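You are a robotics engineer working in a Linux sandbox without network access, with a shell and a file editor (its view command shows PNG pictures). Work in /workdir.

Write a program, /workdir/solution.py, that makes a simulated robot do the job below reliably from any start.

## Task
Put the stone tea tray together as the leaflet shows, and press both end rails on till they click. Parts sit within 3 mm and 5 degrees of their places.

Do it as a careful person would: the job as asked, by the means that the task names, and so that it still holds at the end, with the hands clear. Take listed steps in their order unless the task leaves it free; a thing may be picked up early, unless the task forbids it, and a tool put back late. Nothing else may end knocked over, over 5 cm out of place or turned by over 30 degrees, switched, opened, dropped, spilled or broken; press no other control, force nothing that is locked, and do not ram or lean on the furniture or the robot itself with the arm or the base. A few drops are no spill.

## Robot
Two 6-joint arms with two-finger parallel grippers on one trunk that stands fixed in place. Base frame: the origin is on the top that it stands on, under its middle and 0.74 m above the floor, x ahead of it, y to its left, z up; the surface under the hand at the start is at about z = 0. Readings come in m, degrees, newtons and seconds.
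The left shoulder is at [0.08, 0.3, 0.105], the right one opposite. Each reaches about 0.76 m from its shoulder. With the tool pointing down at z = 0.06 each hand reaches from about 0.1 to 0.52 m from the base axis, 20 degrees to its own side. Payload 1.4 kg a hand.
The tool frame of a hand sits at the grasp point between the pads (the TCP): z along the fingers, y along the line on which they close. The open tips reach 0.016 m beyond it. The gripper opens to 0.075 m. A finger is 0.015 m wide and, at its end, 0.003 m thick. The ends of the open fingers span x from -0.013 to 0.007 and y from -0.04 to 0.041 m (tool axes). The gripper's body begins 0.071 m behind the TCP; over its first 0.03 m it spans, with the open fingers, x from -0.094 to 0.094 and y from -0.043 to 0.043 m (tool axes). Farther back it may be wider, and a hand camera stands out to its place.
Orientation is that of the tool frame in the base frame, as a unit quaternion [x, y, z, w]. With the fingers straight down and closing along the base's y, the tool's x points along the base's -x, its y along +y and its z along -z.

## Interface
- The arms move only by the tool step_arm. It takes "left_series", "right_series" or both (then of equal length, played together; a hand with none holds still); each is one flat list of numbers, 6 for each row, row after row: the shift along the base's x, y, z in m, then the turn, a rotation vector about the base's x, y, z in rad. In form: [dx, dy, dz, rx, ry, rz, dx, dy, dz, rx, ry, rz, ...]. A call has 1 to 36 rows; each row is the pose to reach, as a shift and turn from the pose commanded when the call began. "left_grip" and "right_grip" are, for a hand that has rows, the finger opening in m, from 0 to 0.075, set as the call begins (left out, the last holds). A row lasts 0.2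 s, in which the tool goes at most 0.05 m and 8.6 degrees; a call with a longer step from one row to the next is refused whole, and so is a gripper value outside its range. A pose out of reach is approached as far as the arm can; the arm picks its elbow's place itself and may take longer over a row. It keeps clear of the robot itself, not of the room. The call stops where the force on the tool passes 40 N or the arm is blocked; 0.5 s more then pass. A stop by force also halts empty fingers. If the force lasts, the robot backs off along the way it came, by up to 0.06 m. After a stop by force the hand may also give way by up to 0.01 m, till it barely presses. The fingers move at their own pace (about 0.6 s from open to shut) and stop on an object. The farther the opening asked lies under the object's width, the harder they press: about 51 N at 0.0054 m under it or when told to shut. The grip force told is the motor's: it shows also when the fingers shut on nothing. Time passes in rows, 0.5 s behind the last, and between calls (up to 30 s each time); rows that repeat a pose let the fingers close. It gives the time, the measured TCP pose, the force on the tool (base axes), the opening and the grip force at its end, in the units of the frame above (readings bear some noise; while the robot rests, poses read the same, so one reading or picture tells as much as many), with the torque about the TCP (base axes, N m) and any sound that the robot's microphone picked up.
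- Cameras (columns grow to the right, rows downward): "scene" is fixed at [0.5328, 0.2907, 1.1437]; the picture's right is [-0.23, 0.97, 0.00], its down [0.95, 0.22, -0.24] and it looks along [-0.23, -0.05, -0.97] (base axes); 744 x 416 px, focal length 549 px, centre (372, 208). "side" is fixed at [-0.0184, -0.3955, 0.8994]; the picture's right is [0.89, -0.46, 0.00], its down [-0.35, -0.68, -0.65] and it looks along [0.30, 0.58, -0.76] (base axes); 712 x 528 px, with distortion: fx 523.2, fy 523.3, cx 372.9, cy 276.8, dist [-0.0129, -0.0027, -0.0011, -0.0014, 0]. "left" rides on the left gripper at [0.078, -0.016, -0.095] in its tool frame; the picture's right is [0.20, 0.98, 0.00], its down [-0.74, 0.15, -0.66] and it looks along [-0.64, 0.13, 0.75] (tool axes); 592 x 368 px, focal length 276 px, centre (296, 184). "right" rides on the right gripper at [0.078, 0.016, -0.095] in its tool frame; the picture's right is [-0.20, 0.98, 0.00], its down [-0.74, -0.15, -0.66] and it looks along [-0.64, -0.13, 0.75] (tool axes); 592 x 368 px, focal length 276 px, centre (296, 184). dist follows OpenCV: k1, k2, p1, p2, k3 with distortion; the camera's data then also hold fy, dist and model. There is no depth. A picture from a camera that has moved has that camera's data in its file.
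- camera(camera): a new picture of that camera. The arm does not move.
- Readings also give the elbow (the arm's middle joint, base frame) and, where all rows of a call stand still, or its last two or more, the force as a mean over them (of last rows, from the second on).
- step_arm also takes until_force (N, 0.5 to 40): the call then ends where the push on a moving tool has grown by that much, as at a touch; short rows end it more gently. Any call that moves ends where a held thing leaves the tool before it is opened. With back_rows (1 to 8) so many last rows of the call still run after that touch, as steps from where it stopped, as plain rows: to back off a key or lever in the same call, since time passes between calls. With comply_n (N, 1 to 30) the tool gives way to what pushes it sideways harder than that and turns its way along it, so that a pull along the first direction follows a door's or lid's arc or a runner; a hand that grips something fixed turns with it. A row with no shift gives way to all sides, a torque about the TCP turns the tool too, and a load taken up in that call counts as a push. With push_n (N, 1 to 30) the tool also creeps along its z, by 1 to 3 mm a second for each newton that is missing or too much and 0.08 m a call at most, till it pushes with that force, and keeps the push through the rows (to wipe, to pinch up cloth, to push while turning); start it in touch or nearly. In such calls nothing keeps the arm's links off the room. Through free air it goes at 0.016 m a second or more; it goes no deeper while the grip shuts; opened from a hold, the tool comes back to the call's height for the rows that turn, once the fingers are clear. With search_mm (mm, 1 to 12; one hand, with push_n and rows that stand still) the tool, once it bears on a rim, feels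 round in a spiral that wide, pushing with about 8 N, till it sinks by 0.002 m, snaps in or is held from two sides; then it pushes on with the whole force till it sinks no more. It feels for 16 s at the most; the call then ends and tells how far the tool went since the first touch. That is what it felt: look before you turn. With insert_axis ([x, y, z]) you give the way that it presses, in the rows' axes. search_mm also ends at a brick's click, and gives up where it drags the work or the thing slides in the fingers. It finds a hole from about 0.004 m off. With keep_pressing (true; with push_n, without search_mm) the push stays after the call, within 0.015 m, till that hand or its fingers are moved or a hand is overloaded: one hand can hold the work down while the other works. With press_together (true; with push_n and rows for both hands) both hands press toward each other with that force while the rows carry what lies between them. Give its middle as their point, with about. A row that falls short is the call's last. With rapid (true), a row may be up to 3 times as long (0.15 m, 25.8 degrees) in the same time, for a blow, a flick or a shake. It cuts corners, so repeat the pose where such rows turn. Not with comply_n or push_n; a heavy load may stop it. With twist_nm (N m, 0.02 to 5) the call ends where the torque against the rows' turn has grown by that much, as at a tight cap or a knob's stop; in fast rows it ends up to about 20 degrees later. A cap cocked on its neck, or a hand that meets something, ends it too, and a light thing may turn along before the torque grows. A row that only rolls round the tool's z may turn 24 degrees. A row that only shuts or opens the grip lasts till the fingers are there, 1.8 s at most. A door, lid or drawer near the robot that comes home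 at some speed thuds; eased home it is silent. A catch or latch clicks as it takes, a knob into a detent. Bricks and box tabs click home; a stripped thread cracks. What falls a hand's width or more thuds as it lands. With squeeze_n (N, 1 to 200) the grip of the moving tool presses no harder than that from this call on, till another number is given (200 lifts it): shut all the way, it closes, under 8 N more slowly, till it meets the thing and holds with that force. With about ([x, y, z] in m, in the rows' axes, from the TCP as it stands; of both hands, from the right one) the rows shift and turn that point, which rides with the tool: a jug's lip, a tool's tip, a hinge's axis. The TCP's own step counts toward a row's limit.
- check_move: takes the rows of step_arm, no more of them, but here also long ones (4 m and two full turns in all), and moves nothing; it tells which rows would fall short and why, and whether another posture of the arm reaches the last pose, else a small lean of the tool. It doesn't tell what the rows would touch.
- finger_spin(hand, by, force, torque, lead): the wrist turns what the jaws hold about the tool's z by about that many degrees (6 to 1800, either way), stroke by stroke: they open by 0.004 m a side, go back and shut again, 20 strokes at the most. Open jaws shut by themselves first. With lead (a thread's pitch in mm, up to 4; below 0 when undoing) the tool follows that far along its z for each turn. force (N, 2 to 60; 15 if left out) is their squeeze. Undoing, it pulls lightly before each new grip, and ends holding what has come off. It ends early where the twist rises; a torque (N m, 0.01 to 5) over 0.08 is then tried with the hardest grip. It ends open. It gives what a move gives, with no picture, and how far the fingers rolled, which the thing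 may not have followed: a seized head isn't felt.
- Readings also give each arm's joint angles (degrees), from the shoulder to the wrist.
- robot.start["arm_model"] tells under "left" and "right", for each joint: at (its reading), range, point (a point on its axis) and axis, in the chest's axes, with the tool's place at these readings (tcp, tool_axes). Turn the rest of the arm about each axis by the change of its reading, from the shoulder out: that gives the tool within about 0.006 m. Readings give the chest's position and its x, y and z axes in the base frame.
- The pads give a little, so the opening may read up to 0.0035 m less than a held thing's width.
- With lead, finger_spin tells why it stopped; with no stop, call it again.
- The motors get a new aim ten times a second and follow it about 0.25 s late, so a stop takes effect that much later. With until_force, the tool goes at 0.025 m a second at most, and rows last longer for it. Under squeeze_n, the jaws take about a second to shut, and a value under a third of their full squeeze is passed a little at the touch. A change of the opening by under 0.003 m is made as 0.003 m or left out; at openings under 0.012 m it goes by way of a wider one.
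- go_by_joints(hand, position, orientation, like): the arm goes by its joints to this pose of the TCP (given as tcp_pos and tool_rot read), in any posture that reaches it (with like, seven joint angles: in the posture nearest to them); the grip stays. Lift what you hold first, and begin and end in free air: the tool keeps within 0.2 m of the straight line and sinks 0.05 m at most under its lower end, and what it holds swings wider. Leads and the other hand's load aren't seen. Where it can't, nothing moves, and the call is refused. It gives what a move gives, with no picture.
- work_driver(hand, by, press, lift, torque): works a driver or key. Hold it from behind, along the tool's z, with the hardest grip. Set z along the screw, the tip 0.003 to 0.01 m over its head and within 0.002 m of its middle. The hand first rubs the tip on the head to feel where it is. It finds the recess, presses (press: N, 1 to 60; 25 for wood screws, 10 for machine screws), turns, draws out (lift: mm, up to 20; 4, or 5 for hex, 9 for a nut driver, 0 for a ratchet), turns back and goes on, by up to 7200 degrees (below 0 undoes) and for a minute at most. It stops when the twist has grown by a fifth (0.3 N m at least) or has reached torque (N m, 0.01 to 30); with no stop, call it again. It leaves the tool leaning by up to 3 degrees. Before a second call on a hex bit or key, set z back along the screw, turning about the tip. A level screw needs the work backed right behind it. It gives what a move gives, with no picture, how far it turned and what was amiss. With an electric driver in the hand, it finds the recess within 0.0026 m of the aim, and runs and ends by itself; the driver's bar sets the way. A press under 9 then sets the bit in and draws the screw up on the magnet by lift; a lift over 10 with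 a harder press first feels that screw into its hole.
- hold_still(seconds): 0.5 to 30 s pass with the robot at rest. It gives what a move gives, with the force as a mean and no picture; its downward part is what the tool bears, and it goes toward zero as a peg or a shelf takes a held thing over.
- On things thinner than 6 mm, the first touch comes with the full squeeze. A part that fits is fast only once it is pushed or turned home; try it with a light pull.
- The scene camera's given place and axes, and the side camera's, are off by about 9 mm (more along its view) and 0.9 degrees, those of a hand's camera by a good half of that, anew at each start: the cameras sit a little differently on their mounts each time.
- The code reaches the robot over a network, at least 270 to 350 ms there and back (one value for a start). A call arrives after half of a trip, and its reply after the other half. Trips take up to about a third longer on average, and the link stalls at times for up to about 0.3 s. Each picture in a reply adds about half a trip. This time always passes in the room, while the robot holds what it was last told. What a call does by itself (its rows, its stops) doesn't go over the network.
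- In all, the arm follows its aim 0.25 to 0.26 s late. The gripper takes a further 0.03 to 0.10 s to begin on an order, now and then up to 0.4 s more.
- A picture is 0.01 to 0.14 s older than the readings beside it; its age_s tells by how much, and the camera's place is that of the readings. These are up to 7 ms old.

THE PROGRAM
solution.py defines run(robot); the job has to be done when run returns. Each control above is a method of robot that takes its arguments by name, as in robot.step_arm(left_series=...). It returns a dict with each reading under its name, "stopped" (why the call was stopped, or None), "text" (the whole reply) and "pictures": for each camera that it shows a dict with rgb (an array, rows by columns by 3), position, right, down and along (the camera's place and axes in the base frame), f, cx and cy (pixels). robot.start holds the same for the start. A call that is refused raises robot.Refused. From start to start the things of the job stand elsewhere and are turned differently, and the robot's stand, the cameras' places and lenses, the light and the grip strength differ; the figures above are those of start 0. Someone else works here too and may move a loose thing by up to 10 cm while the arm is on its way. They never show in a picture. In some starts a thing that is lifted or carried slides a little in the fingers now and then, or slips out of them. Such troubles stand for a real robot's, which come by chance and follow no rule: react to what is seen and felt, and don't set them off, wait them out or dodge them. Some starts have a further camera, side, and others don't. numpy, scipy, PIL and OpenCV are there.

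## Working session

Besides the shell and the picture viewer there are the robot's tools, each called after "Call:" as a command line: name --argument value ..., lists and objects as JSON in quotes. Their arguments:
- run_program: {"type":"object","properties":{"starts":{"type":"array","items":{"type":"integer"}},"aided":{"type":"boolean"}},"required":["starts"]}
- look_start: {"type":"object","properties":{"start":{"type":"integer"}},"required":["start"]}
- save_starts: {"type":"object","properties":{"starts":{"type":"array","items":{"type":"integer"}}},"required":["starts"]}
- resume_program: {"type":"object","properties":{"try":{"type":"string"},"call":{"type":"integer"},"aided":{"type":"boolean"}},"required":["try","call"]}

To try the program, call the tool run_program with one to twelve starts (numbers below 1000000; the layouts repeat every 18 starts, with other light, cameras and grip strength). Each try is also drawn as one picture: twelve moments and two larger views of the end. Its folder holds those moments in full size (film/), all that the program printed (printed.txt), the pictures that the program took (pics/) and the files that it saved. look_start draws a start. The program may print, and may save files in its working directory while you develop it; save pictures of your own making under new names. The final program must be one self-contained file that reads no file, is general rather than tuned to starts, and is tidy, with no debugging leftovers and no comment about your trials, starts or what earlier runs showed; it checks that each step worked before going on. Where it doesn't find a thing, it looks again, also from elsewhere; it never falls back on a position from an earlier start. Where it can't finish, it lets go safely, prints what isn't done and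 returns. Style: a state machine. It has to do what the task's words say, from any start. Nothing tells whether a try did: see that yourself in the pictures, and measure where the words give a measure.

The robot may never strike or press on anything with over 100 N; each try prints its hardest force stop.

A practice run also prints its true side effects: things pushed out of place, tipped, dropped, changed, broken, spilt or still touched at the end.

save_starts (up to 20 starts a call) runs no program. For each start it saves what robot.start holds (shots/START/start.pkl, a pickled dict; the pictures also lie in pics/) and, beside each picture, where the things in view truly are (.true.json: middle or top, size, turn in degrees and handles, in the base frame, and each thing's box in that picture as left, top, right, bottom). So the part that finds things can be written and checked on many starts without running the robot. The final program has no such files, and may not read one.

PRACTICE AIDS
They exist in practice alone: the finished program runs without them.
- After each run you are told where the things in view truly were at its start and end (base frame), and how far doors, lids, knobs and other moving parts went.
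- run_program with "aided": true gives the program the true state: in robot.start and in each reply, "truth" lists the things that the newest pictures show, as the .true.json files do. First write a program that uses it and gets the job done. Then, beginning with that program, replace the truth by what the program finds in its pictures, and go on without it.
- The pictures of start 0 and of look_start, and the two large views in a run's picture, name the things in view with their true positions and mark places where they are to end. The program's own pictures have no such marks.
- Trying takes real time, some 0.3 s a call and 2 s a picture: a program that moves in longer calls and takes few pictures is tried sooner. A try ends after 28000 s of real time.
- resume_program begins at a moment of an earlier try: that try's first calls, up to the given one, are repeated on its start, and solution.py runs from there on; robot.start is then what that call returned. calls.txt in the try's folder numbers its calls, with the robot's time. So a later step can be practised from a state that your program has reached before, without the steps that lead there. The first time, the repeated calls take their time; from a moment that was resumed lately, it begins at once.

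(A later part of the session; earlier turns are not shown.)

```bash
cd /workdir; cat src/g_senses.py src/b_shapes.py
```

```text
# ---------------------------------------------------------------- what is known of the table

Place = namedtuple("Place", "kind seat")
Fixed = namedtuple("Fixed", "world")
RIM = np.array(list(itertools.product(range(-50, 51, 25), (-95, 95), [54]))) * MM
FREE = np.inf
STILL = spread()
NUDGED = spread(12, 6, yaw=4)


def sunk(T, shape):
    return apply(T, shape.corners)[:, 2].min() < -6 * MM


def same_place(A, B):
    """Whether two poses of a bar are about the same, either way round."""
    return (np.abs((inverse(A) @ B)[1, [0, 3]]) < (0.15, 9 * MM)).all() and apart(A, B) < 0.04


class Senses:
    """What is known of the table, and how pictures add to it."""

    def __init__(self, robot):
        self.robot, self.filter = robot, Filter()
        self.arms = [Arm(robot, self.filter, hand) for hand in SIDE]
        scene = picture_pose(robot.start["pictures"]["scene"])
        self.overhead = Frame(self.filter, scene, spread(7, 7, 12, 0.9, 0.9, 0.9))
        self.tray, self.part = (Frame(self.filter, np.eye(4), STILL) for _ in range(2))
        self.kind = self.leaflet = None
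        self.tray_known = False
        self.loose, self.seated, self.refuted, self.greys = [], [], [], defaultdict(list)

    @property
    def holder(self):
        return next((arm for arm in self.arms if self.part.parent is arm.tool), None)

    def tray_things(self):
        things = [(self.tray.world @ seat, kind) for kind, seat in self.seated]
        return [(self.tray.world, TRAY), *things] if self.tray_known else []

    def loose_things(self):
        things = [(thing.pose, thing.kind) for thing in self.loose]
        return things + ([(self.leaflet.pose @ turn("y", LEAFLET_LEAN), LEAFLET)] if self.leaflet else [])

    def part_things(self):
        return [(self.part.world, self.kind)] if self.kind else []

    def hand_things(self):
        return [(self.holder.tool.world, HAND)] if self.holder else []

    def planner(self, with_part=False):
        return Planner(self.loose_things() + self.tray_things() + (self.part_things() + self.hand_things()) * with_part)

    def over_tray(self, T):
        return (np.abs((inverse(self.tray.world) @ T)[:2, 3]) < TRAY.shape.high[:2]).all()

    def missing(self, kind):
        """How many parts of a kind are neither seated nor being worked on."""
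        taken = [place.kind.name for place in self.seated] + [self.kind and self.kind.name]
        return len(kind.seats) - taken.count(kind.name)

    def adopt(self, frame, sighting):
        """Sets a frame to a sighting, tied to the camera that made it."""
        rest = spread(z=2, roll=3, pitch=0.7) if sighting.kind is RAIL else spread(z=0.5, roll=0.15, pitch=0.15)
        if sighting.camera is None:
            frame.reset(sighting.pose, rest + spread(4, 4, yaw=2))
            return
        frame.reset(sighting.pose, rest + spread(150, 150, yaw=20))
        x, y, z = (inverse(frame.world) @ sighting.camera.world)[:3, 3]
        rows = np.array([[1, 0, -x / z, 0, 0, 0], [0, 1, -y / z, 0, 0, 0], [0, 0, 0, 0, 0, 1]])
        self.filter.update(rows / [[5 * MM], [3.5 * MM], [1.5 * DEG]] @ frame.against(sighting.camera), np.zeros(3))

    def match(self, view, frame, shape, doubts, blockers, on_table, good):
        """Matches a shape in a view. Each doubt is a way in which the thing may have moved; it is
        tried while the match is not good, and the more freedom it gives, the more it has to explain."""
        J, predicted = frame.against(view.camera), inverse(view.camera.world) @ frame.world
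        best = believed = None
        for doubt in doubts:
            if merit(best) < good:
                cov = J @ self.filter.cov @ J.T + covariance(doubt)
                match = Matcher(view, shape, predicted, cov, blockers, on_table).run()
                needed = max(0.45, merit(best)) + 0.03 * np.linalg.matrix_rank(covariance(doubt))
                if match and (doubt is doubts[0] or merit(match) > needed and not sunk(view.camera.world @ match.pose, shape)):
                    best, believed = match, doubt
        return best, believed

    def measure(self, view, frame, shape, doubts, blockers, on_table=True, enough=0.55, good=0.9, news=True):
        """Takes a match in, if it is good enough. A view that is no news counts only if it shows a move."""
        match, believed = self.match(view, frame, shape, doubts, blockers, on_table, good)
        if merit(match) < enough:
            return None
        if news or believed is not doubts[0]:
            frame.loosen(believed)
            self.filter.update(match.rows @ frame.against(view.camera), match.residual)
        return match

    def look(self, arm):
        """A picture from the hand; open fingers in it tell how the camera sits on the gripper."""
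        view = arm.look()
        if arm.gap > 0.07:
            J = adjoint(inverse(arm.tool.world)) @ (arm.tool.jacobian() - arm.camera.jacobian())
            match = Matcher(view, finger_shape(arm.gap), inverse(arm.camera.local), J @ self.filter.cov @ J.T).run()
            if match and match.quality > 0.45 and self.filter.surprise(match.rows @ J / 2, match.residual / 2) < 16:
                self.filter.update(match.rows @ J / 2, match.residual / 2)
        return arm.hide_fingers(view)

    def hide_leaflet(self, view):
        """Masks the leaflet, whose drawings look like the parts."""
        if self.leaflet:
            face = list(itertools.product([0], np.linspace(-0.21, 0.21, 9), np.linspace(0.01, 0.33, 7)))
            view.hide(apply(inverse(view.camera.world) @ self.leaflet.pose @ turn("y", LEAFLET_LEAN), face), 2)
        return view

    def look_from_above(self):
        view = View(self.robot.camera(camera="scene")["pictures"]["scene"], self.overhead)
        for arm in self.arms:
            arm.hide_from(view)
        return view

    def see_tray(self, view, doubts=(STILL, spread(4, 4, yaw=1.5), spread(35, 35, yaw=8))):
        blockers = self.tray_things()[1:] + self.part_things() + self.loose_things()[len(self.loose):]
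        match = self.measure(view, self.tray, TRAY.shape, doubts, blockers, enough=0.5, good=0.85)
        if match:
            self.greys[view.camera] += list(view.colours_at(apply(self.tray.world, RIM)))
        return match

    def part_on_table(self):
        return self.part.parent is None and not self.over_tray(self.part.world)

    def see_part(self, view, doubts, **limits):
        return self.measure(view, self.part, self.kind.shape, doubts, self.tray_things(), self.part_on_table(), **limits)

    def see_held(self, view, news):
        """Looks whether the part has slid or swivelled between the fingers."""
        pads = adjoint(pose(apply(inverse(self.part.local), (0, 0, 13 * MM))))
        slides = (STILL, pads * spread(1, 0, 1, 0, 0.5), pads * spread(3, 0, 3, 0, 3), pads * spread(8, 0, 4, 0, 10))
        return self.see_part(view, slides, enough=0.45, good=0.75, news=news)

    def see_neighbours(self, view, T, distance):
        """Puts right where the loose things near a pose lie."""
        for number, thing in enumerate(self.loose):
            if apart(thing.pose, T) < distance:
                cov = covariance(spread(5, 3, 1, 0.5, 0.5, 1.5))
                match = Matcher(view, thing.kind.shape, inverse(view.camera.world) @ thing.pose, cov, self.tray_things()).run()
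                if merit(match) > 0.75 and match.ends:
                    self.loose[number] = Sighting(thing.kind, view.camera.world @ match.pose, thing.score)

    def keep(self, view, T):
        """Readies a view of the place round a pose for a later study, by fixing its camera where it is now."""
        self.see_tray(view)
        self.see_neighbours(view, T, 0.3)
        view.grey = np.median(self.greys[view.camera] or [view.grey], axis=0)
        view.camera = Fixed(view.camera.world)
        return view

    def is_refuted(self, T):
        return any(same_place(T, other) for other in self.refuted)

    def find_tray(self, view):
        for sighting in Overview(view).find([TRAY], 0.3, {TRAY: 1}):
            before = self.tray.world
            self.adopt(self.tray, sighting)
            if self.tray.world[:3, 0] @ before[:3, 0] < 0:
                self.tray.move(turn("z", 180))
            self.tray_known = self.see_tray(view, [STILL]) is not None

    def find_loose(self, overview):
        """The things in an overview that are not known yet."""
        for T, kind in self.tray_things()[:1] + self.loose_things()[:len(self.loose)]:
            overview.claim(T, kind.shape.low, kind.shape.high, 3 * MM)
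        wanted = {BLOCK: 2, **{kind: self.missing(kind) for kind in LEAFLET_STEPS}}
        counts = {kind: count and count + len(self.refuted) - sum(thing.kind is kind for thing in self.loose)
                  for kind, count in wanted.items()}
        groups = (([PAN], 0.5), ([BEARER, PALE_SLAT], 0.45), ([RAIL, DARK_SLAT], 0.35), ([BLOCK], 0.7))
        return [thing for kinds, limit in groups
                for thing in overview.find([kind for kind in kinds if counts[kind] > 0], limit, counts)]

    def survey(self):
        """Finds the tray and all that lies about in a picture of the scene camera."""
        view = self.look_from_above()
        if not (self.tray_known and self.see_tray(view)):
            self.tray_known = False
            self.find_tray(view)
        overview, self.loose = Overview(view), []
        self.leaflet = overview.find_leaflet() or self.leaflet
        self.loose = self.find_loose(overview)


# ---------------------------------------------------------------- shapes

Edge = namedtuple("Edge", "start end inward on_top contrast")
UP = np.array([0.0, 0, 1])
RED, BLUE, YELLOW = np.array([1.0, 0, 0]), np.array([0.0, 0, 1]), np.array([0.0, 1, -1])
SIGNS = (1, -1)


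class Shape:
    """Solid boxes and sampled edges of a thing, given in millimetres.

    The origin is the middle of the underside and x runs lengthwise. Each edge points inward
    to its own face; `contrast` tells whether that face has more (1) or less (-1) of the
    shape's colour than the table behind it, and a top face is lighter than the side below it.
    `vague` is how far the rounding of an edge may seem to shift it, and `pegs` are pale spots.
    """

    def __init__(self, boxes, edges, colour, vague=0.1, pegs=()):
        self.boxes = np.sort(np.array(boxes, float), axis=1) * MM
        self.low, self.high = self.boxes[:, 0].min(0), self.boxes[:, 1].max(0)
        self.corners = np.array(list(itertools.product(*zip(self.low, self.high))))
        self.colour, self.vague, self.pegs = colour, vague * MM, np.reshape(pegs, (-1, 3)) * MM
        rows = []
        for number, edge in enumerate(edges):
            start, run = np.array(edge.start, float), np.subtract(edge.end, edge.start)
            length = np.linalg.norm(run)
            count = int(np.clip(length / 2.5, 1, 4 + length / 9))
            rows += [[*(start + run * (k + 1) / (count + 1)) * MM, *run / length, *edge.inward,
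                      edge.on_top, edge.contrast, number] for k in range(count)]
        rows = np.array(rows).reshape(-1, 12)
        self.points, self.directions, self.inward = rows[:, :3], rows[:, 3:6], rows[:, 6:9]
        self.on_top, self.contrast, self.edge = rows[:, 9] > 0, rows[:, 10], rows[:, 11].astype(int)


def outline(x0, x1, y, z, contrast, on_top=True, hollow=False, corner=0):
    """The edges of a level rectangle: of a top face, of a hole in one, or of a foot."""
    sense = -1 if hollow else 1
    sides = [((x0 + corner, s * y, z), (x1 - corner, s * y, z), (0, -s * sense, 0)) for s in SIGNS]
    ends = [((x, corner - y, z), (x, y - corner, z), (s * sense, 0, 0)) for x, s in ((x0, 1), (x1, -1))]
    return [Edge(a, b, inward if on_top else UP, on_top, contrast) for a, b, inward in sides + ends]


def bar_shape(length, width, height, bevel, colour, contrast, pegs=()):
    x, y = length / 2, width / 2
    edges = outline(-x, x, y - bevel, height, contrast) + outline(-x, x, y, 1, 0, on_top=False)
    return Shape([[(-x, -y, 0), (x, y, height)]], edges, colour, 0.15 + bevel / 3, pegs)


TOOTH_ENDS = [-95.5] + [notch + s * 7 for notch in range(-75, 76, 25) for s in (-1, 1)] + [95.5]
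TEETH = list(zip(TOOTH_ENDS[::2], TOOTH_ENDS[1::2]))
NOTCHES = list(zip(TOOTH_ENDS[1::2], TOOTH_ENDS[2::2]))


def bearer_shape():
    boxes, edges = [[(-95.5, -6, 0), (95.5, 6, 11)]], outline(-95.5, 95.5, 6, 2.2, 0, on_top=False)
    for x0, x1 in TEETH:
        boxes.append([(x0, -6, 11), (x1, 6, 17.8)])
        edges += outline(x0, x1, 6, 17.8, 1)
    for x0, x1 in NOTCHES:
        edges += outline(x0, x1, 6, 11, 1)
    return Shape(boxes, edges, YELLOW)


def comb_shape():
    """A bearer on its side."""
    boxes = [[(-95.5, -1.5, 0), (95.5, 9.5, 12)]] + [[(x0, -9.5, 0), (x1, -1.5, 12)] for x0, x1 in TEETH]
    corners = [(x, y) for x0, x1 in TEETH for x, y in ((x0, -1.5), (x0, -9), (x1, -9), (x1, -1.5))]
    corners = np.array([(x, y, 12) for x, y in corners + [(95.5, 9.5), (-95.5, 9.5), corners[0]]])
    edges = [Edge(a, b, np.cross(UP, np.sign(b - a)), True, 1) for a, b in zip(corners, corners[1:])]
    return Shape(boxes, edges + [Edge((-95.5, 9.5, 1), (95.5, 9.5, 1), UP, False, 0)], YELLOW, 0.2)


def pan_shape():
    boxes = [[(-118, -85, 0), (118, 85, 1.5)], [(-24.1, -3.3, 1.5), (24.1, 3.3, 18.9)]]
    boxes += [[(117 * s, -75, 0), (118.3 * s, 75, 18.7)] for s in SIGNS]
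    boxes += [[(-108, 84 * s, 0), (108, 85 * s, 18.7)] for s in SIGNS]
    rim = [edge._replace(on_top=False) for edge in outline(-118.3, 118.3, 85, 18.7, 1, corner=14)]
    fin = outline(-24.1, 24.1, 3.3, 18.9, -1, corner=1) + outline(-24.5, 24.5, 3.8, 1.5, -1, on_top=False, corner=1)
    return Shape(boxes, rim + fin, BLUE, 0.3)


def tray_shape():
    boxes = [[(-135, -102, 0), (135, 102, 8)]]
    edges = outline(-135, 135, 102, 54, -1) + outline(-135, 135, 102, 2.3, -1, on_top=False)
    for s in SIGNS:
        boxes += [[(121 * s, -102, 0), (135 * s, 102, 54)], [(-135, 88 * s, 0), (135, 102 * s, 30)],
                  [(-135, 96 * s, 0), (135, 102 * s, 54)]]
        edges.append(Edge((121 * s, -88, 54), (121 * s, 88, 54), (s, 0, 0), True, 0))
        for x0, x1 in ((-121, -76.5), (-63.5, 63.5), (76.5, 121)):
            boxes.append([(x0, 88 * s, 0), (x1, 102 * s, 54)])
            edges.append(Edge((x0, 88 * s, 54), (x1, 88 * s, 54), (0, s, 0), True, 0))
        for t in SIGNS:
            edges.append(Edge((135 * t, 102 * s, 2), (135 * t, 102 * s, 54), (-t, -s, 0), False, 0))
            edges.append(Edge((63.5 * t, 96 * s, 54), (76.5 * t, 96 * s, 54), (0, s, 0), True, 1))
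            edges += [Edge((x * t, 88 * s, 54), (x * t, 96 * s, 54), (side * t, 0, 0), True, 1)
                      for x, side in ((63.5, -1), (76.5, 1))]
            for out in (turn("z", angle)[:3, 0] for angle in range(0, 360, 60)):
                rim = np.array([120 * t, 95 * s, 54]) + 3.4 * out
                edges.append(Edge(rim - np.cross(UP, out), rim + np.cross(UP, out), out, True, 1))
    return Shape(boxes, edges, RED)


FINGER_OUTER = np.array([(6.0, 3.1, 13.0), (6.2, 7.5, -12.0), (6.2, 23.0, -49.1), (3.0, 26.4, -56.6)])
FINGER_INNER = np.array([(-7.3, 0, 11.8), (-17.6, 0.05, 0.7), (-35.3, 1.3, -19.2)])
FINGER_SOLIDS = (np.vstack([FINGER_OUTER[:2], FINGER_INNER[:2], (6, 0, 16), (6, 3, 16), (-7, 0, 16), (6, 0, -12)]),
                 np.vstack([FINGER_OUTER[1:], FINGER_INNER[1:], (6, 0, -12), (7, 0, -62), (7, 26, -62),
                            (-70, 1.5, -60)]))
PALM = np.array(list(itertools.product((-60, 7.5), (-66, 66), (-60, -85))))


def finger_shape(gap):
    edges = []
    for s in SIGNS:
        outer, inner = ((line + (0, gap / 2 / MM, 0)) * (1, s, 1) for line in (FINGER_OUTER, FINGER_INNER))
        edges += [Edge(a, b, (0, -s, 0), False, -1) for a, b in zip(outer, outer[1:])]
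        if gap > 0.05:
            edges += [Edge(a, b, (0, s, 0), False, -1) for a, b in zip(inner, inner[1:])]
    return Shape([[(0, 0, 0), (0, 0, 0)]], edges, RED, 0)


@dataclass
class Grip:
    """How a part is taken: how far from its middle, how far above its underside, and its width there.
    The spare offsets do for carrying it, but not for putting it in."""
    offsets: tuple
    depth: float
    width: float
    spare: tuple = ()


@dataclass
class Stroke:
    """A stage of putting a part in. In so many rows it comes to `goal`: the heights of its leading
    and its trailing end above the seat, and its shift towards the leading end. Meanwhile it feels
    for its opening in waves along it, across it and about the leading end, given as (width, rows)."""
    rows: int
    goal: tuple
    along: tuple = (0, 1)
    across: tuple = (0, 1)
    about: tuple = (0, 1)


@dataclass
class Fit:
    """How a part goes in: the tray guides it from `entry` above its seat, and it comes to rest
    at `rest` with `play` to each side."""
    entry: float
    rest: float
    play: float
    strokes: tuple


@dataclass(eq=False)
class Kind:
    """A sort of thing, the height at which it lies about, and its seats in the tray. A part that
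    has fallen over is a kind of its own, with the pose of the `upright` part in its frame."""
    name: str
    shape: Shape
    wood: str = None
    rest: float = 0
    grip: Grip = None
    fit: Fit = None
    seats: list = ()
    upright: np.ndarray = None


def notches(*numbers):
    return [shift(0, (number - 4) * 25 * MM, 41 * MM) for number in numbers]


def crosswise(x, z):
    return [shift(s * x * MM, 0, z * MM) @ turn("z", 90) for s in SIGNS]


PAN_FIT = Fit(46 * MM, 0, 3 * MM, (Stroke(0, (48, 48, 0)), Stroke(7, (37, 37, 0), (1.5, 7), (1.5, 5))))
BEARER_FIT = Fit(24 * MM, 0, 0.5 * MM, (Stroke(0, (26, 30, -2.5)),
                                        Stroke(18, (17, 28, -2.5), across=(3, 7)),
                                        Stroke(3, (17, 26, 2)),
                                        Stroke(18, (13, 16, 1.5), about=(1.1, 7))))
SLAT_FIT = Fit(13 * MM, 0, 1 * MM, (Stroke(0, (15, 19, -4)),
                                    Stroke(3, (8, 18, -4)),
                                    Stroke(3, (8, 17, 3)),
                                    Stroke(4, (8, 9, 3)),
                                    Stroke(16, (0, 2, 0), across=(2, 7), about=(0.5, 11))))
RAIL_FIT = Fit(11 * MM, 1.5 * MM, 0.4 * MM, (Stroke(0, (11.5, 18, -1.3)),
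                                             Stroke(64, (5, 18, -1.3), (4.2, 7), (3, 30)),
                                             Stroke(3, (4, 13, -0.5)),
                                             Stroke(32, (2, 3, 0), (0.9, 5), about=(1.2, 8))))
BEARER_GRIP = Grip((37.5 * MM,), 4 * MM, 12 * MM, (-37.5 * MM, 62.5 * MM, -62.5 * MM))
SLAT_GRIP = Grip((0,), 3.5 * MM, 13 * MM, (45 * MM, -45 * MM, 95 * MM, -95 * MM))
RAIL_GRIP = Grip((45 * MM, 70 * MM, -45 * MM, -70 * MM), 4 * MM, 30 * MM)
HAND = Kind("hand", Shape([[(-34, -22, -12), (11, 22, 20)], [(-55, -31, -35), (11, 31, -12)],
                           [(-75, -41, -60), (12, 41, -35)], [(-99, -50, -200), (20, 50, -60)],
                           [(20, -41, -133), (111, 41, -80)]], [], RED))
TRAY = Kind("stone tray", tray_shape())
LEAFLET = Kind("leaflet", Shape([[(0, -210, 0), (120, 210, 330)]], [], BLUE))
WALL = Kind("tray wall", Shape([[(-88, -7, 0), (88, 7, 54)]], [], RED),
            grip=Grip((0, 40 * MM, -40 * MM), 40 * MM, 14 * MM))
WALLS = [shift(y=s * 95 * MM) for s in SIGNS] + crosswise(128, 0)
BLOCK = Kind("rail block", bar_shape(110, 40, 14, 0, YELLOW, 1), "pale")
PAN = Kind("drip pan", pan_shape(), None, 0, Grip((0,), 6 * MM, 8 * MM), PAN_FIT, [shift(z=8.3 * MM)])
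BEARER = Kind("bearer", bearer_shape(), "pale", 0, BEARER_GRIP, BEARER_FIT, crosswise(70, 30))
PALE_SLAT = Kind("pale slat", bar_shape(240, 13, 13, 0, YELLOW, 1), "pale", 0, SLAT_GRIP, SLAT_FIT,
                 notches(1, 3, 4, 5, 7))
DARK_SLAT = Kind("dark slat", bar_shape(240, 13, 13, 0.15, RED, -1), "dark", 0, SLAT_GRIP, SLAT_FIT, notches(2, 6))
RAIL = Kind("end rail", bar_shape(204, 30, 12, 0.35, RED, -1), "dark", 13 * MM, RAIL_GRIP, RAIL_FIT, crosswise(120, 54))
LEAFLET_STEPS = (PAN, BEARER, PALE_SLAT, DARK_SLAT, RAIL)


def fallen(kind, shape, roll):
    """The postures of a part that has rolled on to its side or its back."""
    width, height = (shape.high - shape.low)[1:]
    upright = shift(z=height / 2) @ turn("x", roll) @ shift(z=-(width if roll == 90 else height) / 2)
    grip = Grip(kind.grip.offsets + kind.grip.spare, max(3 * MM, height - 12 * MM), width)
    lying = Kind(kind.name, shape, kind.wood, 0, grip, kind.fit, upright=upright)
    return [(lying, turn("z", end)) for end in range(0, 360, 2 * roll)]


def tipped(side):
    """A rail that leans on its pegs and one long edge."""
    return shift(0, side * 11 * MM) @ turn("x", -side * 42) @ shift(0, -side * 15 * MM)


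POSTURES = {kind: [(kind, shift(z=kind.rest / 2))] for kind in LEAFLET_STEPS}
POSTURES[BEARER] += fallen(BEARER, comb_shape(), 90) + fallen(BEARER, bar_shape(191, 12, 19, 0, YELLOW, 1), 180)
POSTURES[RAIL] += [(RAIL, tipped(side)) for side in SIGNS]
POSTURES[RAIL] += fallen(RAIL, bar_shape(204, 12, 30, 0.35, RED, -1, [(95 * s, 13, 15) for s in SIGNS]), 90)
POSTURES[RAIL] += fallen(RAIL, bar_shape(204, 30, 12, 0.35, RED, -1, [(95 * s, 0, 20) for s in SIGNS]), 180)
```

```bash
cd /workdir; cat src/e_arm.py src/d_survey.py; cat dev/dbg.py /tmp/drop.py /tmp/stop.py
```

```text
# ---------------------------------------------------------------- moving an arm

class Arm:
    """Moves one arm along paths of joint angles, and takes its hand camera's pictures."""
    FRICTION = np.array([0.22, 0.6, 0.4, 0.2, 0.38, 0.2])
    SAG = np.array([0, 0.12, 0, 0, 0, 0])
    WIDE_OPEN = 0.075

    def __init__(self, robot, estimate, hand):
        self.robot, self.hand, self.base = robot, hand, arm_base(hand)
        self.reply = robot.start
        self.tool = Tool(estimate, hand, self.joints())
        self.camera = Frame(estimate, camera_mount(hand), spread(3, 3, 6, 0.35, 0.35, 0.35), self.tool)
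        self.aim, self.aim_known, self.clicked = self.tool.q, False, False

    @property
    def gap(self):
        return self.reply[self.hand + "_finger_gap"]

    def joints(self):
        """The joint readings, with their rounding evened out by the reading of the TCP."""
        side, read = SIDE[self.hand], self.reply[self.hand + "_joint angles"]
        q = np.array([-side * read[0], read[1], read[3], read[4], side * (read[5] - 90), side * read[6]], float)
        frames = links(self.base, q)
        J = np.cross(frames[range(6), :3, JOINT_AXES], frames[6, :3, 3] - frames[:6, :3, 3]).T * DEG
        miss = self.reply[self.hand + "_tcp_pos"] - frames[6, :3, 3]
        return q + np.linalg.solve(J.T @ J + np.eye(6) / 600 ** 2, J.T @ miss)

    def note(self, reply, path):
        """Takes in a reply, and works out from the commanded path where the backlash lies."""
        q, slack = self.tool.q, self.tool.slack
        self.reply = reply
        self.clicked |= any(sound in str(reply.get("heard")) for sound in ("click", "snap"))
        for aim in path:
            dragged = np.clip(q, aim + self.SAG - self.FRICTION, aim + self.SAG + self.FRICTION)
            q, slack = dragged, np.clip(slack + (dragged - q) / 0.14, -1, 1)
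        reached = self.joints()
        self.tool.moved_to(reached, slack if np.abs(path[-1] - path[0]).max() > 3 else None)
        self.aim = path[-1]
        if reply["stopped"] or any("out of reach" in key for key in reply):
            self.aim, self.aim_known = reached, False

    def series(self, path):
        """The rows that lead through a path, counted from the commanded pose."""
        start, poses = links(self.base, self.aim)[6], [links(self.base, q)[6] for q in path]
        rows = [np.concatenate([T[:3, 3] - start[:3, 3], log(T @ inverse(start))[3:]]) for T in poses]
        return {self.hand + "_series": np.ravel(rows).tolist()}

    def clears_itself(self, q):
        """Asks the robot whether the arm has room for a pose near its shoulder, and a little more."""
        if np.linalg.norm((links(self.base, q)[6] - self.base)[:2, 3]) > 0.21:
            return True
        path = np.linspace(self.aim, q + (0, -1, 1, 0, 0, 0), 9)[1:]
        return "body" not in self.robot.check_move(**self.series(path))["text"]

    def play(self, path, **options):
        """Commands one row for each set of joint angles; gives the reason of a stop, if any."""
        path = [q for a, b in zip([self.aim, *path], path) for q in steps(self.base, a, b, 0.044)]
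        for first in range(0, len(path), 36):
            part = path[first:first + 36]
            reply = self.robot.step_arm(**self.series(part), **options)
            self.note(reply, [self.aim, *part])
            if reply["stopped"]:
                return reply["stopped"]
        return None

    def follow(self, path, **options):
        stopped = self.play(path, **options)
        if stopped:
            raise Setback(f"the {self.hand} arm was stopped: {stopped}")

    def drag(self, start, goal):
        """The extra command that overcomes the friction of the joints that have to move."""
        return np.sign(goal - start) * self.FRICTION * (np.abs(goal - start) > 0.08)

    def landing(self, goal, drag):
        return [goal - self.SAG + share * drag for share in (1, 1, 0.5, 0)]

    def glide(self, goal, step=6 * MM, **options):
        """A short, exact move."""
        start = self.tool.q
        drag = self.drag(start, goal)
        goal = np.where(drag == 0, start, goal - self.tool.errors[2] * (np.sign(drag) - self.tool.slack))
        self.follow([*(steps(self.base, start, goal, step) - self.SAG + drag), *self.landing(goal, drag)], **options)

    def trace(self, goals):
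        """Follows a fine path that turns often, making up for friction and backlash at each turn."""
        ways = np.diff([self.tool.q, *goals], axis=0).clip(-0.05, 0.05) / 0.05
        path = goals - self.SAG + ways * self.FRICTION - self.tool.errors[2] * (ways - self.tool.slack)
        self.follow([*path, goals[-1] - self.SAG])

    def insist(self, goal):
        """A slow move against a resistance: the command leads by as much as the joints lag."""
        lead = np.zeros(6)
        for aim in [*steps(self.base, self.tool.q, goal, 8 * MM), *[goal] * 8]:
            command = (aim + lead).clip(JOINT_MIN, JOINT_MAX)
            self.follow([*steps(self.base, self.aim, command, 8 * MM), command])
            lead += 0.7 * (aim - self.tool.q)
            if stride(self.base, self.tool.q, goal, 6 * MM) < 1:
                return

    def press(self, forces):
        """Presses straight down, harder and harder, till a click is heard."""
        start, lead = self.tool.q, bracing(self.tool.frames)
        for force in forces:
            command = (start + force * lead + self.drag(start, start + lead)).clip(JOINT_MIN, JOINT_MAX)
            if self.clicked or self.play([*steps(self.base, self.aim, command, 6 * MM), command]):
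                return

    def rub(self, goal, force):
        """Moves on to the goal while the fingertips press down."""
        start, lead = self.tool.q, force * bracing(self.tool.frames)
        path = [start + lead / 2, start + lead, *(steps(self.base, start, goal, 4 * MM) + lead + self.drag(start, goal))]
        self.follow(list(np.clip([*path, path[-1]], JOINT_MIN, JOINT_MAX)))

    def travel(self, corners, **options):
        """A long move through free air, by way of the given joint angles."""
        fine = densify([self.aim + self.SAG, *corners], 2.0)
        way = np.cumsum([0] + [stride(self.base, a, b, 0.03) + 1e-6 for a, b in zip(fine, fine[1:])])
        count = int(way[-1]) + 4
        speed = np.minimum(np.minimum(np.arange(count) + 1, count - np.arange(count)), 3)
        marks = np.cumsum(speed) / speed.sum() * way[-1]
        path = np.column_stack([np.interp(marks, way, column) for column in fine.T]) - self.SAG
        self.follow([*path, *self.landing(fine[-1], self.drag(fine[max(-4, -len(fine))], fine[-1]))], **options)
        if not self.aim_known:
            self.fix_aim()

    def fix_aim(self):
        """Sets the commanded pose outright, since rows only count from it."""
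        T = links(self.base, self.aim)[6]
        try:
            reply = self.robot.go_by_joints(hand=self.hand, position=T[:3, 3].tolist(),
                                            orientation=Rotation.from_matrix(T[:3, :3]).as_quat().tolist())
        except self.robot.Refused:
            return
        self.aim_known = True
        self.note(reply, [self.aim])

    def relax(self):
        """Takes away what the arm presses with."""
        self.follow([*steps(self.base, self.aim, self.tool.q - self.SAG, 0.012)])

    def opening(self, gap):
        return {self.hand + "_grip": float(min(gap, self.WIDE_OPEN))}

    def grip(self, gap):
        self.play([self.aim], **self.opening(gap))

    def look(self):
        return View(self.robot.camera(camera=self.hand)["pictures"][self.hand], self.camera)

    def hide_fingers(self, view):
        to_camera = inverse(self.camera.local)
        view.hide(apply(to_camera, PALM * MM), 3)
        for solid, side in itertools.product(FINGER_SOLIDS, SIGNS):
            view.hide(apply(to_camera, (solid * MM + (0, self.gap / 2, 0)) * (1, side, 1)), 3)
        return view

    def hide_from(self, view):
        """Masks this arm in the picture of a fixed camera."""
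        to_camera, cube = inverse(view.camera.world), np.array(list(itertools.product(SIGNS, repeat=3)))
        joints = [self.base[:3, 3] * (1, 1, 0), *self.tool.frames[1:5, :3, 3]]
        for a, b, radius in zip(joints, joints[1:], (0.03, 0.035, 0.045, 0.04)):
            view.hide(apply(to_camera, np.vstack([a + radius * cube, b + radius * cube])), 2)
        for box in (((-0.09, 0.015), (-0.065, 0.065), (-0.17, 0.016)), ((0, 0.11), (-0.035, 0.035), (-0.13, -0.08))):
            view.hide(apply(to_camera @ self.tool.world, list(itertools.product(*box))), 2)


def stride(base, start, goal, step):
    """How many rows of this length a move between two sets of joint angles takes."""
    change = log(inverse(links(base, start)[6]) @ links(base, goal)[6])
    return max(np.linalg.norm(change[:3]), np.linalg.norm(change[3:]) * 0.31, np.abs(goal - start).max() * 0.004) / step


def steps(base, start, goal, step):
    return np.linspace(start, goal, 2 + int(stride(base, start, goal, step)))[1:]


def densify(corners, step):
    path = [corners[0]]
    for a, b in zip(corners, corners[1:]):
        path += list(np.linspace(a, b, 2 + int(np.abs(b - a).max() / step))[1:])


# ---------------------------------------------------------------- finding things on the table

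Plate = namedtuple("Plate", "image seen")
PLATE_ORIGIN, PLATE_STEP, PLATE_SIZE = np.array([-0.06, -0.95]), 2.5 * MM, (350, 760)


class Sighting:
    """A thing as a fixed camera saw it; its place follows what is learnt about that camera."""

    def __init__(self, kind, T, score=1.0, camera=None, to_camera=np.eye(4)):
        self.kind, self.score, self.camera = kind, score, camera
        self.seen, self.height = to_camera @ T, T[2, 3]

    @property
    def pose(self):
        if self.camera is None:
            return self.seen
        T, eye = self.camera.world @ self.seen, self.camera.world[:3, 3]
        return pose(eye + (T[:3, 3] - eye) * (self.height - eye[2]) / (T[2, 3] - eye[2])) @ turn("z", heading(T))


def plate_points():
    return PLATE_ORIGIN + PLATE_STEP * np.stack(np.meshgrid(*map(np.arange, PLATE_SIZE), indexing="ij"), -1)


def paint_plate(plate, corners, value):
    cells = ((corners[:, :2] - PLATE_ORIGIN) / PLATE_STEP).round().astype(np.int32)
    cv2.fillConvexPoly(plate, cv2.convexHull(np.ascontiguousarray(cells[:, ::-1])), value)


def read_plate(plate, places, points):
    """The values under a template's points, for each row of x, y and heading."""
    cos, sin = np.cos(places[:, 2:] * DEG), np.sin(places[:, 2:] * DEG)
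    x = places[:, :1] + cos * points[:, 0] - sin * points[:, 1] - PLATE_ORIGIN[0]
    y = places[:, 1:2] + sin * points[:, 0] + cos * points[:, 1] - PLATE_ORIGIN[1]
    return cv2.remap(plate, (y / PLATE_STEP).astype(np.float32), (x / PLATE_STEP).astype(np.float32),
                     cv2.INTER_LINEAR, borderMode=cv2.BORDER_CONSTANT, borderValue=np.nan)


def best_places(score, seeds, spacing, angles, count):
    """Local maxima of a template's score, from starting points on a grid."""
    centres = plate_points()[::spacing, ::spacing][seeds[::spacing, ::spacing]]
    if not len(centres):
        return []
    rough = np.array([score(np.column_stack([centres, np.full(len(centres), a)])) for a in angles])
    places, values = np.column_stack([centres, angles[rough.argmax(0)]]), rough.max(0)
    random, found = np.random.default_rng(0), []
    while len(found) < count and values.max() > 0.1:
        place = start = places[values.argmax()]
        for scale in (2, 1, 0.5, 0.3):
            moves = random.normal(size=(300, 3)) * (5 * MM, 2 * MM, 1) * scale
            moves[:, :2] = moves[:, :2] @ turn("z", place[2])[:2, :2].T
            tries = np.vstack([place, place + moves])
            place = tries[score(tries).argmax()]
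        found.append((score(place[None])[0], place))
        offsets = (places[:, :2] - start[:2]) @ turn("z", place[2])[:2, :2]
        values[(np.abs(offsets) < (0.06, 0.012)).all(1)] = 0
    return sorted(found, key=lambda entry: -entry[0])


def flatten(view, height):
    """The level plane at a height, as a view shows it where the robot leaves it free."""
    points = apply(inverse(view.camera.world), np.dstack([plate_points(), np.full(PLATE_SIZE, height)]))
    pixels = view.project(points)
    seen = view.shows(pixels, 1) & (points[..., 2] > 0.05)
    return Plate(view.sample(pixels) * seen[..., None], seen)


def strip(x0, x1, y, count):
    return np.column_stack([np.linspace(x0, x1, count), np.full(count, y)]) * MM


def ring(x, y, count):
    """Points round a rectangle, leaving out its corners."""
    along, across = (strip(20 - a, a - 20, b, count) for a, b in ((x, y), (y, x)))
    return np.vstack([along, -along, across[:, ::-1], -across[:, ::-1]])


class Overview:
    """Colour cues in a view of the table, and templates that find the things in them."""

    def __init__(self, view):
        self.low, self.high = flatten(view, 0.012), flatten(view, 0.05)
        self.source, self.eye = (view.camera, inverse(view.camera.world)), view.camera.world[:3, 3]
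        bare, self.table_colour = self.bare_table()
        self.cues = {**self.colour_cues(self.low), "stone": self.colour_cues(self.high)["stone"]}
        _, labels, stats, _ = cv2.connectedComponentsWithStats(cv2.morphologyEx(bare, cv2.MORPH_OPEN, np.ones((7, 7))))
        large = np.flatnonzero(stats[1:, cv2.CC_STAT_AREA] > 0.15 * stats[1:, cv2.CC_STAT_AREA].max(initial=0)) + 1
        if not len(large):
            raise Setback("the table is not in sight")
        self.top = np.zeros(PLATE_SIZE, np.uint8)
        cv2.fillConvexPoly(self.top, cv2.convexHull(cv2.findNonZero(np.isin(labels, large).astype(np.uint8))), 1)
        self.open = cv2.erode(self.top, np.ones((3, 3))).astype(np.float32)
        for foot, size in (((0, 0, 0.02), 0.04), ((0.06, 0.3, 0), 0.1), ((0.06, -0.3, 0), 0.1)):
            self.claim(pose(foot), np.array([-0.04, -size, 0]), np.array([0.04, size, 0]), 0)

    def bare_table(self):
        """Where the table is bare, and its colour everywhere, as light and soft shadows shade it."""
        x, y = plate_points().transpose(2, 0, 1)
        logs = np.log(self.low.image + 1)
        tints = cv2.blur(np.diff(logs, axis=-1), (3, 3))
        ahead = self.low.seen & (x > 0.05) & (x < 0.5) & (np.abs(y) < 0.45)
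        if ahead.sum() < 500:
            raise Setback("the table is not in sight")
        samples = tints[ahead][::7]
        crowd = [(np.abs(samples - tint).max(1) < 0.06).sum() for tint in samples[::20]]
        bare = self.low.seen & (np.abs(tints - samples[::20][np.argmax(crowd)]).max(-1) < 0.09)
        colour = np.median(logs[bare & ahead], axis=0)
        bare &= logs[..., 0] > colour[0] - 1
        for _ in range(3):
            for radius, trust in ((51, 1e-3), (21, 0.05)):
                near = [cv2.blur(cv2.blur(field.astype(np.float32), (radius, radius)), (radius, radius))
< truncated lines 300-315 >
... "stone": grey * ((0.85 - red) / 0.15).clip(0, 1),
                "white": grey * ((np.minimum(green, blue) - 0.9) / 0.4).clip(0, 1) * ((blue / green - 0.85) / 0.1).clip(0, 1)}
        return {name: np.where(plate.seen, cue, np.nan).astype(np.float32) for name, cue in cues.items()}

    def read(self, cue, places, points):
        return read_plate(self.cues[cue] if isinstance(cue, str) else cue, places, points)

    def share(self, cue, places, points, unseen=0.4):
        return np.nan_to_num(self.read(cue, places, points), nan=unseen).mean(1)

    def bar_score(self, places, cue, length, width):
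        """How well a bar stands out from both its flanks along its length, and not beyond."""
        beyond = length / 2 + np.array([8, 15, 22])
        stations = np.concatenate([np.linspace(5 - length / 2, length / 2 - 5, 16), beyond, -beyond])
        one, other, *flanks, free = (
            self.read(image, places, np.column_stack([stations, np.full(len(stations), y)]) * MM)
            for image, y in ((cue, 5 - width / 2), (cue, width / 2 - 5), (cue, -width / 2 - 8), (cue, width / 2 + 8), (self.open, 0)))
        ridge = (np.minimum(one, other) - np.fmax(*flanks).clip(0)) / (np.maximum(one, other) + 0.06)
        ridge = np.nan_to_num(1.3 * ridge.clip(-0.15) * free, nan=0.25)
        return 0.8 * ridge[:, :16].mean(1) + 0.2 * ridge[:, [0, 15]].mean(1) - 0.6 * ridge[:, 16:].clip(0).mean(1)

    def score(self, kind, places):
        if kind is TRAY:
            return (self.share("stone", places, ring(128, 95, 8)) + 0.3 * self.share("stone", places, ring(132, 99, 8))
                    - 0.3 * self.share("stone", places, ring(141, 108, 8)) - 0.7 * self.share("stone", places, ring(165, 132, 8)))
        if kind is PAN:
            floor = self.share("white", places, np.vstack([ring(95, 62, 6), ring(55, 30, 3)]))
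            return (floor - self.share("table", places, ring(112, 79, 8)) - 0.7 * self.share("white", places, ring(126, 93, 8))
                    - 0.4 * self.share("white", places, strip(-18, 18, 0, 5)) + 0.3 * self.share("table", places, ring(126, 93, 8)))
        length, width = (kind.shape.high - kind.shape.low)[:2] / MM
        score = self.bar_score(places, kind.wood, length, width)
        return np.maximum(score, self.bar_score(places, "dark", length, 14) - 0.15) if kind is RAIL else score

    def leaflet_score(self, places):
        """The leaflet's white foot, with no white before it or beyond its ends."""
        foot = self.share("white", places, np.vstack([strip(-200, 200, y, 14)[:, ::-1] for y in (4, 9)]))
        before = self.share("white", places, np.vstack([strip(-200, 200, y, 14)[:, ::-1] for y in (-6, -14)]))
        beside = self.share("white", places, np.vstack([strip(220, 250, 6, 3)[:, ::-1] * (1, s) for s in SIGNS]))
        facing = np.cos((places[:, 2] - np.arctan2(places[:, 1], places[:, 0] + 0.5) / DEG) * DEG) > 0.7
        return (foot - before - 0.3 * beside) * facing

    def claim(self, T, low, high, margin):
        """Takes the patch that a thing covers out of the search for others."""
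        corners = apply(T, list(itertools.product(*zip(low - margin, high + margin))))
        corners = self.eye + (corners - self.eye) * ((0.012 - self.eye[2]) / (corners[:, 2] - self.eye[2]))[:, None]
        paint_plate(self.open, corners, 0)

    def sighting(self, kind, value, place):
        """Moves a find from the plane that it was made in to the height of the thing's top."""
        plane, top = (0.05, 0.054) if kind is TRAY else (0.012, kind.rest + kind.shape.high[2] - 3 * MM)
        centre = self.eye[:2] + (place[:2] - self.eye[:2]) * (top - self.eye[2]) / (plane - self.eye[2])
        return Sighting(kind, shift(*centre, kind.rest) @ turn("z", place[2]), value, *self.source)

    def find_leaflet(self):
        seeds = (self.cues["white"] > 0.5) & (cv2.dilate(self.top, np.ones((9, 9))) > 0) & (plate_points()[..., 0] > 0.3)
        for value, place in best_places(self.leaflet_score, seeds, 3, np.arange(-60.0, 61, 3), 3)[:1]:
            if value > 0.45:
                T = shift(*place[:2]) @ turn("z", place[2])
                self.claim(T, np.array([0, -0.21, 0]), np.array([0.3, 0.21, 0.02]), 0.01)
                return Sighting(LEAFLET, T, value, *self.source)
        return None

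    def find(self, kinds, limit, counts):
        """The best places for things of these kinds, none of them on the patch of another."""
        finds = []
        for kind in kinds:
            seeds, spacing, step = self.open > 0, 4, 6.0
            if kind not in (TRAY, PAN):
                cue = np.nan_to_num(self.cues[kind.wood])
                seeds, spacing, step = seeds & (cv2.GaussianBlur(cue, (0, 0), 1) > 0.05), 2, 3.0
            finds += [(value, place, kind) for value, place in best_places(
                lambda places: self.score(kind, places), seeds, spacing, np.arange(0, 180, step), 2 * counts[kind] + 2)]
        sightings = []
        for value, place, kind in sorted(finds, key=lambda entry: -entry[0]):
            free = self.share(self.open, place[None], strip(-50, 50, 0, 9), 0)[0]
            if value > limit and free > 0.6 and sum(s.kind is kind for s in sightings) < counts[kind]:
                sightings.append(self.sighting(kind, value, place))
                self.claim(sightings[-1].pose, kind.shape.low, kind.shape.high, 3 * MM)
        return sightings


# ======== development logging
import pickle, time, os, traceback
np.set_printoptions(precision=2, suppress=True, linewidth=220)
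class Tape:
    def __init__(s, robot, save=True):
        s.r, s.start, s.Refused, s.n, s.t, s.truth = robot, robot.start, robot.Refused, 0, 0, None
        s.f = open('tape.pkl', 'wb') if save else None; s.put(robot.start); s.out = open('log.txt', 'w') if save else sys.stdout
    def put(s, o):
        if s.f:
            o = dict(o)
            if 'pictures' in o: o['pictures'] = {c: dict(p, rgb=cv2.imencode('.png', p['rgb'])[1]) for c, p in o['pictures'].items()}
            pickle.dump(o, s.f); s.f.flush()
    def say(s, *a): s.out.write('%d %.0f ' % (s.n, s.t) + ' '.join(str(x) for x in a) + '\n'); s.out.flush()
    def __getattr__(s, name):
        def call(**k):
            try: o = getattr(s.r, name)(**k)
            except s.Refused as e:
                s.put({'refused': str(e), 'call': (name, k)}); s.say('REFUSED', name, str(e)[:300]); raise
            s.n += 1; s.t = o.get('time', s.t); s.put(dict(o, call=(name, k))); s.truth = o.get('truth') or s.truth
            odd = [l for l in o['text'].split('\n') if l and not any(l.startswith(p) for p in ('time', 'left_', 'right_', 'chest', 'left joints', 'right joints', 'truth'))]
            if name not in ("camera", "check_move") and (odd or o['stopped']): s.say('   !', name, o['stopped'], ' | '.join(odd)[:400])
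            return o
        return call
import sys
U6 = np.array([1e3] * 3 + [1 / DEG] * 3)
def true_pose(t):
    return shift(t['centre'][0], t['centre'][1], t['foot_top_z'][1]) @ turn('z', t['yaw'] + (90 if t['name'] in ('notched bearer', 'end rail') else 0))
class Logged(Assembly):
    STOP = None
    def vs_truth(s, frame, kind):
        ts = [t for t in s.robot.truth or [] if t['name'].split()[-1] == kind.name.split()[-1] and 'leaf' not in t['name'] and kind.name[:4] in t['name']]
        c = [true_pose(t) @ shift(z=-kind.shape.high[2]) for t in ts]
        if not c: return ''
        T = min(c, key=lambda T: np.linalg.norm(T[:3, 3] - frame.world[:3, 3])); e = log(inverse(frame.world) @ T @ (turn('z', 180) if T[:3, 0] @ frame.world[:3, 0] < 0 else np.eye(4)))
        t = min(ts, key=lambda t: np.linalg.norm(t['centre'] - frame.world[:3, 3]))
        return 'true-est %s' % (e * U6)[[0, 1, 2, 5]].round(1) + (' TILT %d' % t['tilt'] if t['tilt'] else '')
    def measure(s, view, frame, shape, doubts, *a, **k):
        before = inverse(view.camera.world) @ frame.world; global LAST; LAST = []
        m = super().measure(view, frame, shape, doubts, *a, **k); kind = TRAY if frame is s.tray else s.kind
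        d = log(inverse(before) @ inverse(view.camera.world) @ frame.world) * U6
        s.robot.say('   ', kind.name, 'OK' if m else 'FAIL', ' '.join('q%.2f/%s/%d' % (r.quality, '-' if r.ends is None else '%.1f' % r.ends, r.count) if r else 'none' for _, r in LAST), d.round(1), s.vs_truth(frame, kind))
        s.shown(view, LAST); return m
    def shown(s, view, ms): pass
    def survey(s):
        try: super().survey()
        finally: s.robot.say('   survey', 'leaflet' if s.leaflet else 'NO LEAFLET', *['%s(%d,%d,%d|%d)' % (t.kind.name[:4], *(t.pose[:2, 3] * 1e3), heading(t.pose), t.score * 100) for t in s.loose])
    def say_plan(s):
        p = s.plan
        s.robot.say('   plan', s.kind.name, p.arm.hand, 'cost %.1f' % p.cost, 'relay' * s.relayed, 'lean %.0f' % (np.arccos(min(1, -p.hold[2, 2])) / DEG), 'off %.0f' % abs(p.hold[0, 3] * 1e3), 'roll %.0f' % (np.linalg.norm(log(inverse(p.hold) @ p.pick)[3:]) / DEG), 'at', (s.part.world[:3, 3] * 1e3).round())
    def study(s, *a, **k):
        Study.owner = s; return super().study(*a, **k)
    def off_target(s, h):
        m = super().off_target(h)
        if sys._getframe(1).f_code.co_name in ('centre', 'inspect'): s.robot.say('   off', (m.mean(0) * 1e3).round(1), 'ends z', (m[:, 2] * 1e3).round(1))
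        return m
    def retry(s, state, reason):
        s.robot.say('SETBACK', reason); return super().retry(state, reason)
    def feel_in(s, a, b, c):
        r = super().feel_in(a, b, c); s.robot.say('      stroke', b.goal, 'h %.1f' % (Assembly.height_left(s) * 1e3), '' if r else 'STUCK'); return r
    def height_left(s):
        h = super().height_left(); a = s.plan.arm; s.robot.say('   height %.1f' % (h * 1e3), 'force', a.reply[a.hand + '_force']); return h
def _state(name):
    def f(s):
        s.robot.say(name.upper())
        if name == 'approach': s.say_plan()
        if s.STOP and s.STOP(s, name): return None
        return getattr(Assembly, name)(s)
    f.__name__ = name; return f
for _n in 'take_stock calibrate choose search trace_lost examine plan_move plan_righting carry draw_tray nudge approach grasp hand_over put_down set_aside align insert centre press inspect recover finish give_up'.split():
    if hasattr(Assembly, _n): setattr(Logged, _n, _state(_n))
_rec = Study.recognise
def _recognise(S, T, radius):
    s, kind = Study.owner, S.kind; t0 = time.process_time(); r = _rec(S, T, radius)
    s.robot.say('   recognise', *(('none', 0) if r[1] is None else ([k for k, _ in POSTURES[kind]].index(r[1]), '%.2f' % r[0], (log(r[2]) * U6).round(), '%.0fs' % (time.process_time() - t0), s.vs_truth(Fixed(r[2]), r[1]))))
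    if s.robot.f:
        ts = [t for t in s.robot.truth or [] if t['name'].split()[-1] == kind.name.split()[-1] and kind.name[:4] in t['name']]
        vs = [dict(img=v.rgb, hidden=np.packbits(v.hidden), explained=np.packbits(v.explained), f=v.focal, c=v.centre, cam=v.camera.world, grey=v.grey) for v in S.views]
        pickle.dump(dict(views=vs, kind=kind.name, T=T, width=radius, truth=ts, tray=s.tray.world, true_tray=[t for t in s.robot.truth or [] if t['name'] == 'stone tea tray'], seated=[(p.kind.name, p.seat) for p in s.seated], loose=[(t.kind.name, t.pose) for t in s.loose if t.camera is None], leaflet=s.leaflet and s.leaflet.pose), open('study_%d.pkl' % s.robot.n, 'wb'))
    return r
Study.recognise = _recognise
_vi = View.__init__
def _view(v, p, c): _vi(v, p, c); v.rgb = cv2.imencode('.png', p['rgb'])[1]
View.__init__ = _view
LAST = []
_run = Matcher.run
def _logged_run(m): r = _run(m); LAST.append((m, r)); del LAST[:-20]; return r
Matcher.run = _logged_run
_glide = Arm.glide
def _logged_glide(a, goal, *x, **k):
    q0, T = a.tool.q, a.tool.at(goal); T0 = a.tool.world
    try: _glide(a, goal, *x, **k)
    finally: a.robot.say('      glide', ((T[:3, 3] - T0[:3, 3]) * 1e3).round(1), 'miss', ((a.tool.world[:3, 3] - T[:3, 3]) * 1e3).round(1), 'dq', (goal - q0).round(1), 'err', a.tool.q - goal)
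Arm.glide = _logged_glide
_insist = Arm.insist
def _logged_insist(a, goal):
    follow = a.follow
    def f(path, **k):
        follow(path, **k); a.robot.say('      insist left', ((a.tool.at(goal) - a.tool.world)[:3, 3] * 1e3).round(1), 'lead', (a.aim - a.tool.q).round(1), 'q', a.tool.q.round(), a.reply[a.hand + '_force'], a.gap)
    a.follow = f
    try: _insist(a, goal)
    finally: del a.follow
Arm.insist = _logged_insist
_press = Arm.press
def _logged_press(a, forces):
    play, T = a.play, a.tool.world
    def f(path, **k):
        r = play(path, **k); a.robot.say('      press moved', ((a.tool.world - T)[:3, 3] * 1e3).round(1), 'lead', (a.aim - a.tool.q).round(1), 'q', a.tool.q.round(), a.reply[a.hand + '_force'], 'lean %.0f' % (np.arccos(min(1, -T[2, 2])) / DEG)); return r
    a.play = f
    try: _press(a, forces)
    finally: del a.play
Arm.press = _logged_press
def run(robot):
    tape = Tape(robot)
    try: Logged(tape).run()
    except Exception: tape.say(traceback.format_exc()); raise

# ---- practice only: lets each part fall once from the hand on its way, to try the recovery
ONLY, CHANCE, TIP = None, 1.0, False
class Dropping(Logged):
    def __init__(s, robot):
        super().__init__(robot); s.dropped = set(); s.rng = np.random.default_rng(int(robot.start['pictures']['scene']['rgb'].sum()) % 100000)
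        if ONLY: s.todo = [p for p in s.todo if p.kind in ONLY]
    def go(s, arm, goal, gap=None):
        if s.holder is arm and len(s.todo) not in s.dropped and s.kind.upright is None and (not s.relayed or s.rng.random() < .4):
            s.dropped.add(len(s.todo))
            if s.rng.random() < CHANCE:
                follow = arm.follow
                def short(path, **k):
                    del arm.follow
                    n = int(s.rng.uniform(.1, .9) * (len(path) - 4)) + 1; arm.follow(path[:n])
                    if TIP:
                        q = arm.tool.readings_for(s.part.world @ turn('x', s.rng.choice([-40, 40])) @ inverse(s.part.local))
                        if joint_room(q) > 2 and arm.tool.world[2, 3] > .09: arm.glide(q, step=.02)
                    s.robot.say('DROP', s.kind.name, (s.part.world[:3, 3] * 1e3).round(), round(heading(s.part.world)))
                    arm.grip(.06); arm.grip(0)
                    ts = [t for t in s.robot.truth or [] if t['name'].split()[-1] == s.kind.name.split()[-1] and s.kind.name[:4] in t['name']]
                    s.robot.say('   now', [(np.round(np.array(t['centre']) * 1e3).tolist(), t['yaw'], t['tilt']) for t in sorted(ts, key=lambda t: np.linalg.norm(t['centre'][:2] - s.part.world[:2, 3]))[:1]])
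                    raise Setback('dropped on purpose')
                arm.follow = short
        super().go(arm, goal, gap)
Logged.STOP = staticmethod(lambda s, name: s.setbacks > 8)
def run(robot):
    tape = Tape(robot)
    try: Dropping(tape).run()
    except Exception: tape.say(traceback.format_exc()); raise
Logged.STOP = staticmethod(lambda s, name: s.setbacks > 6)
```

```bash
cd /workdir; ls runs | tail -8; ls runs/032*64*/ | head -30; dev/ev 032*64* 2>/dev/null | tail -40 | cut -c1-200; cat dev/ev
```

```text
031_start47
031_start50
032_start41
032_start44
032_start55
032_start57
032_start60
032_start64
calls.txt
film
film.png
log.txt
pics
printed.txt
solution.py
study_115.pkl
study_161.pkl
study_210.pkl
study_258.pkl
study_312.pkl
study_380.pkl
study_445.pkl
study_455.pkl
study_472.pkl
study_489.pkl
study_518.pkl
study_535.pkl
study_594.pkl
study_64.pkl
study_644.pkl
study_673.pkl
study_690.pkl
study_748.pkl
study_767.pkl
study_824.pkl
study_834.pkl
study_846.pkl
study_856.pkl
748 2091 NUDGE
757 2120 SETBACK the end rail had to be moved to make room for the fingers
760 2130 TRACE_LOST
767 2155 recognise 0 5.54
767 2155 plan end rail left cost 0.2 lean 0 off 45 roll 0 at [303. 138. 47.]
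785 2220 INSPECT
791 2232 ! step_arm None heard: snap
796 2247 SEARCH
815 2305 SETBACK the end rail is not in sight
817 2314 TRACE_LOST
824 2338 recognise 0 7.41
824 2338 NUDGE
824 2338 SETBACK neither hand has room to take the end rail
827 2361 TRACE_LOST
834 2382 recognise 0 3.34
834 2382 NUDGE
834 2382 SETBACK neither hand has room to take the end rail
838 2406 TRACE_LOST
846 2432 recognise 0 4.28
846 2432 NUDGE
846 2432 SETBACK neither hand has room to take the end rail
849 2450 TRACE_LOST
856 2471 recognise 0 4.32
856 2471 NUDGE
856 2471 SETBACK neither hand has room to take the end rail
859 2491 TRACE_LOST
866 2511 recognise 0 0.84
866 2511 SETBACK the lost end rail is not found
869 2527 TRACE_LOST
876 2549 recognise 0 3.81
876 2549 NUDGE
876 2549 SETBACK neither hand has room to take the end rail
880 2574 TRACE_LOST
887 2595 recognise 0 2.79
887 2595 NUDGE
887 2595 SETBACK neither hand has room to take the end rail
890 2611 TRACE_LOST
897 2630 recognise 0 2.61
897 2630 NUDGE
897 2630 SETBACK neither hand has room to take the end rail
#!/bin/bash
# ev RUN [a b] : the events of a try
awk -v a=${2:-0} -v b=${3:-99999} '$1>=a && $1<=b' /workdir/runs/$1/log.txt | grep -E "DROP|now|SETBACK|recognise|comb|plan |HAND_OVER|PUT_DOWN|NUDGE|SEARCH|TRACE|INSPECT|Traceback|  ! " | sed -E 's/ +/ /g; s/(recognise [^ ]+ [^ ]+).*/\1/' | cut -c1-${4:-120}
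```

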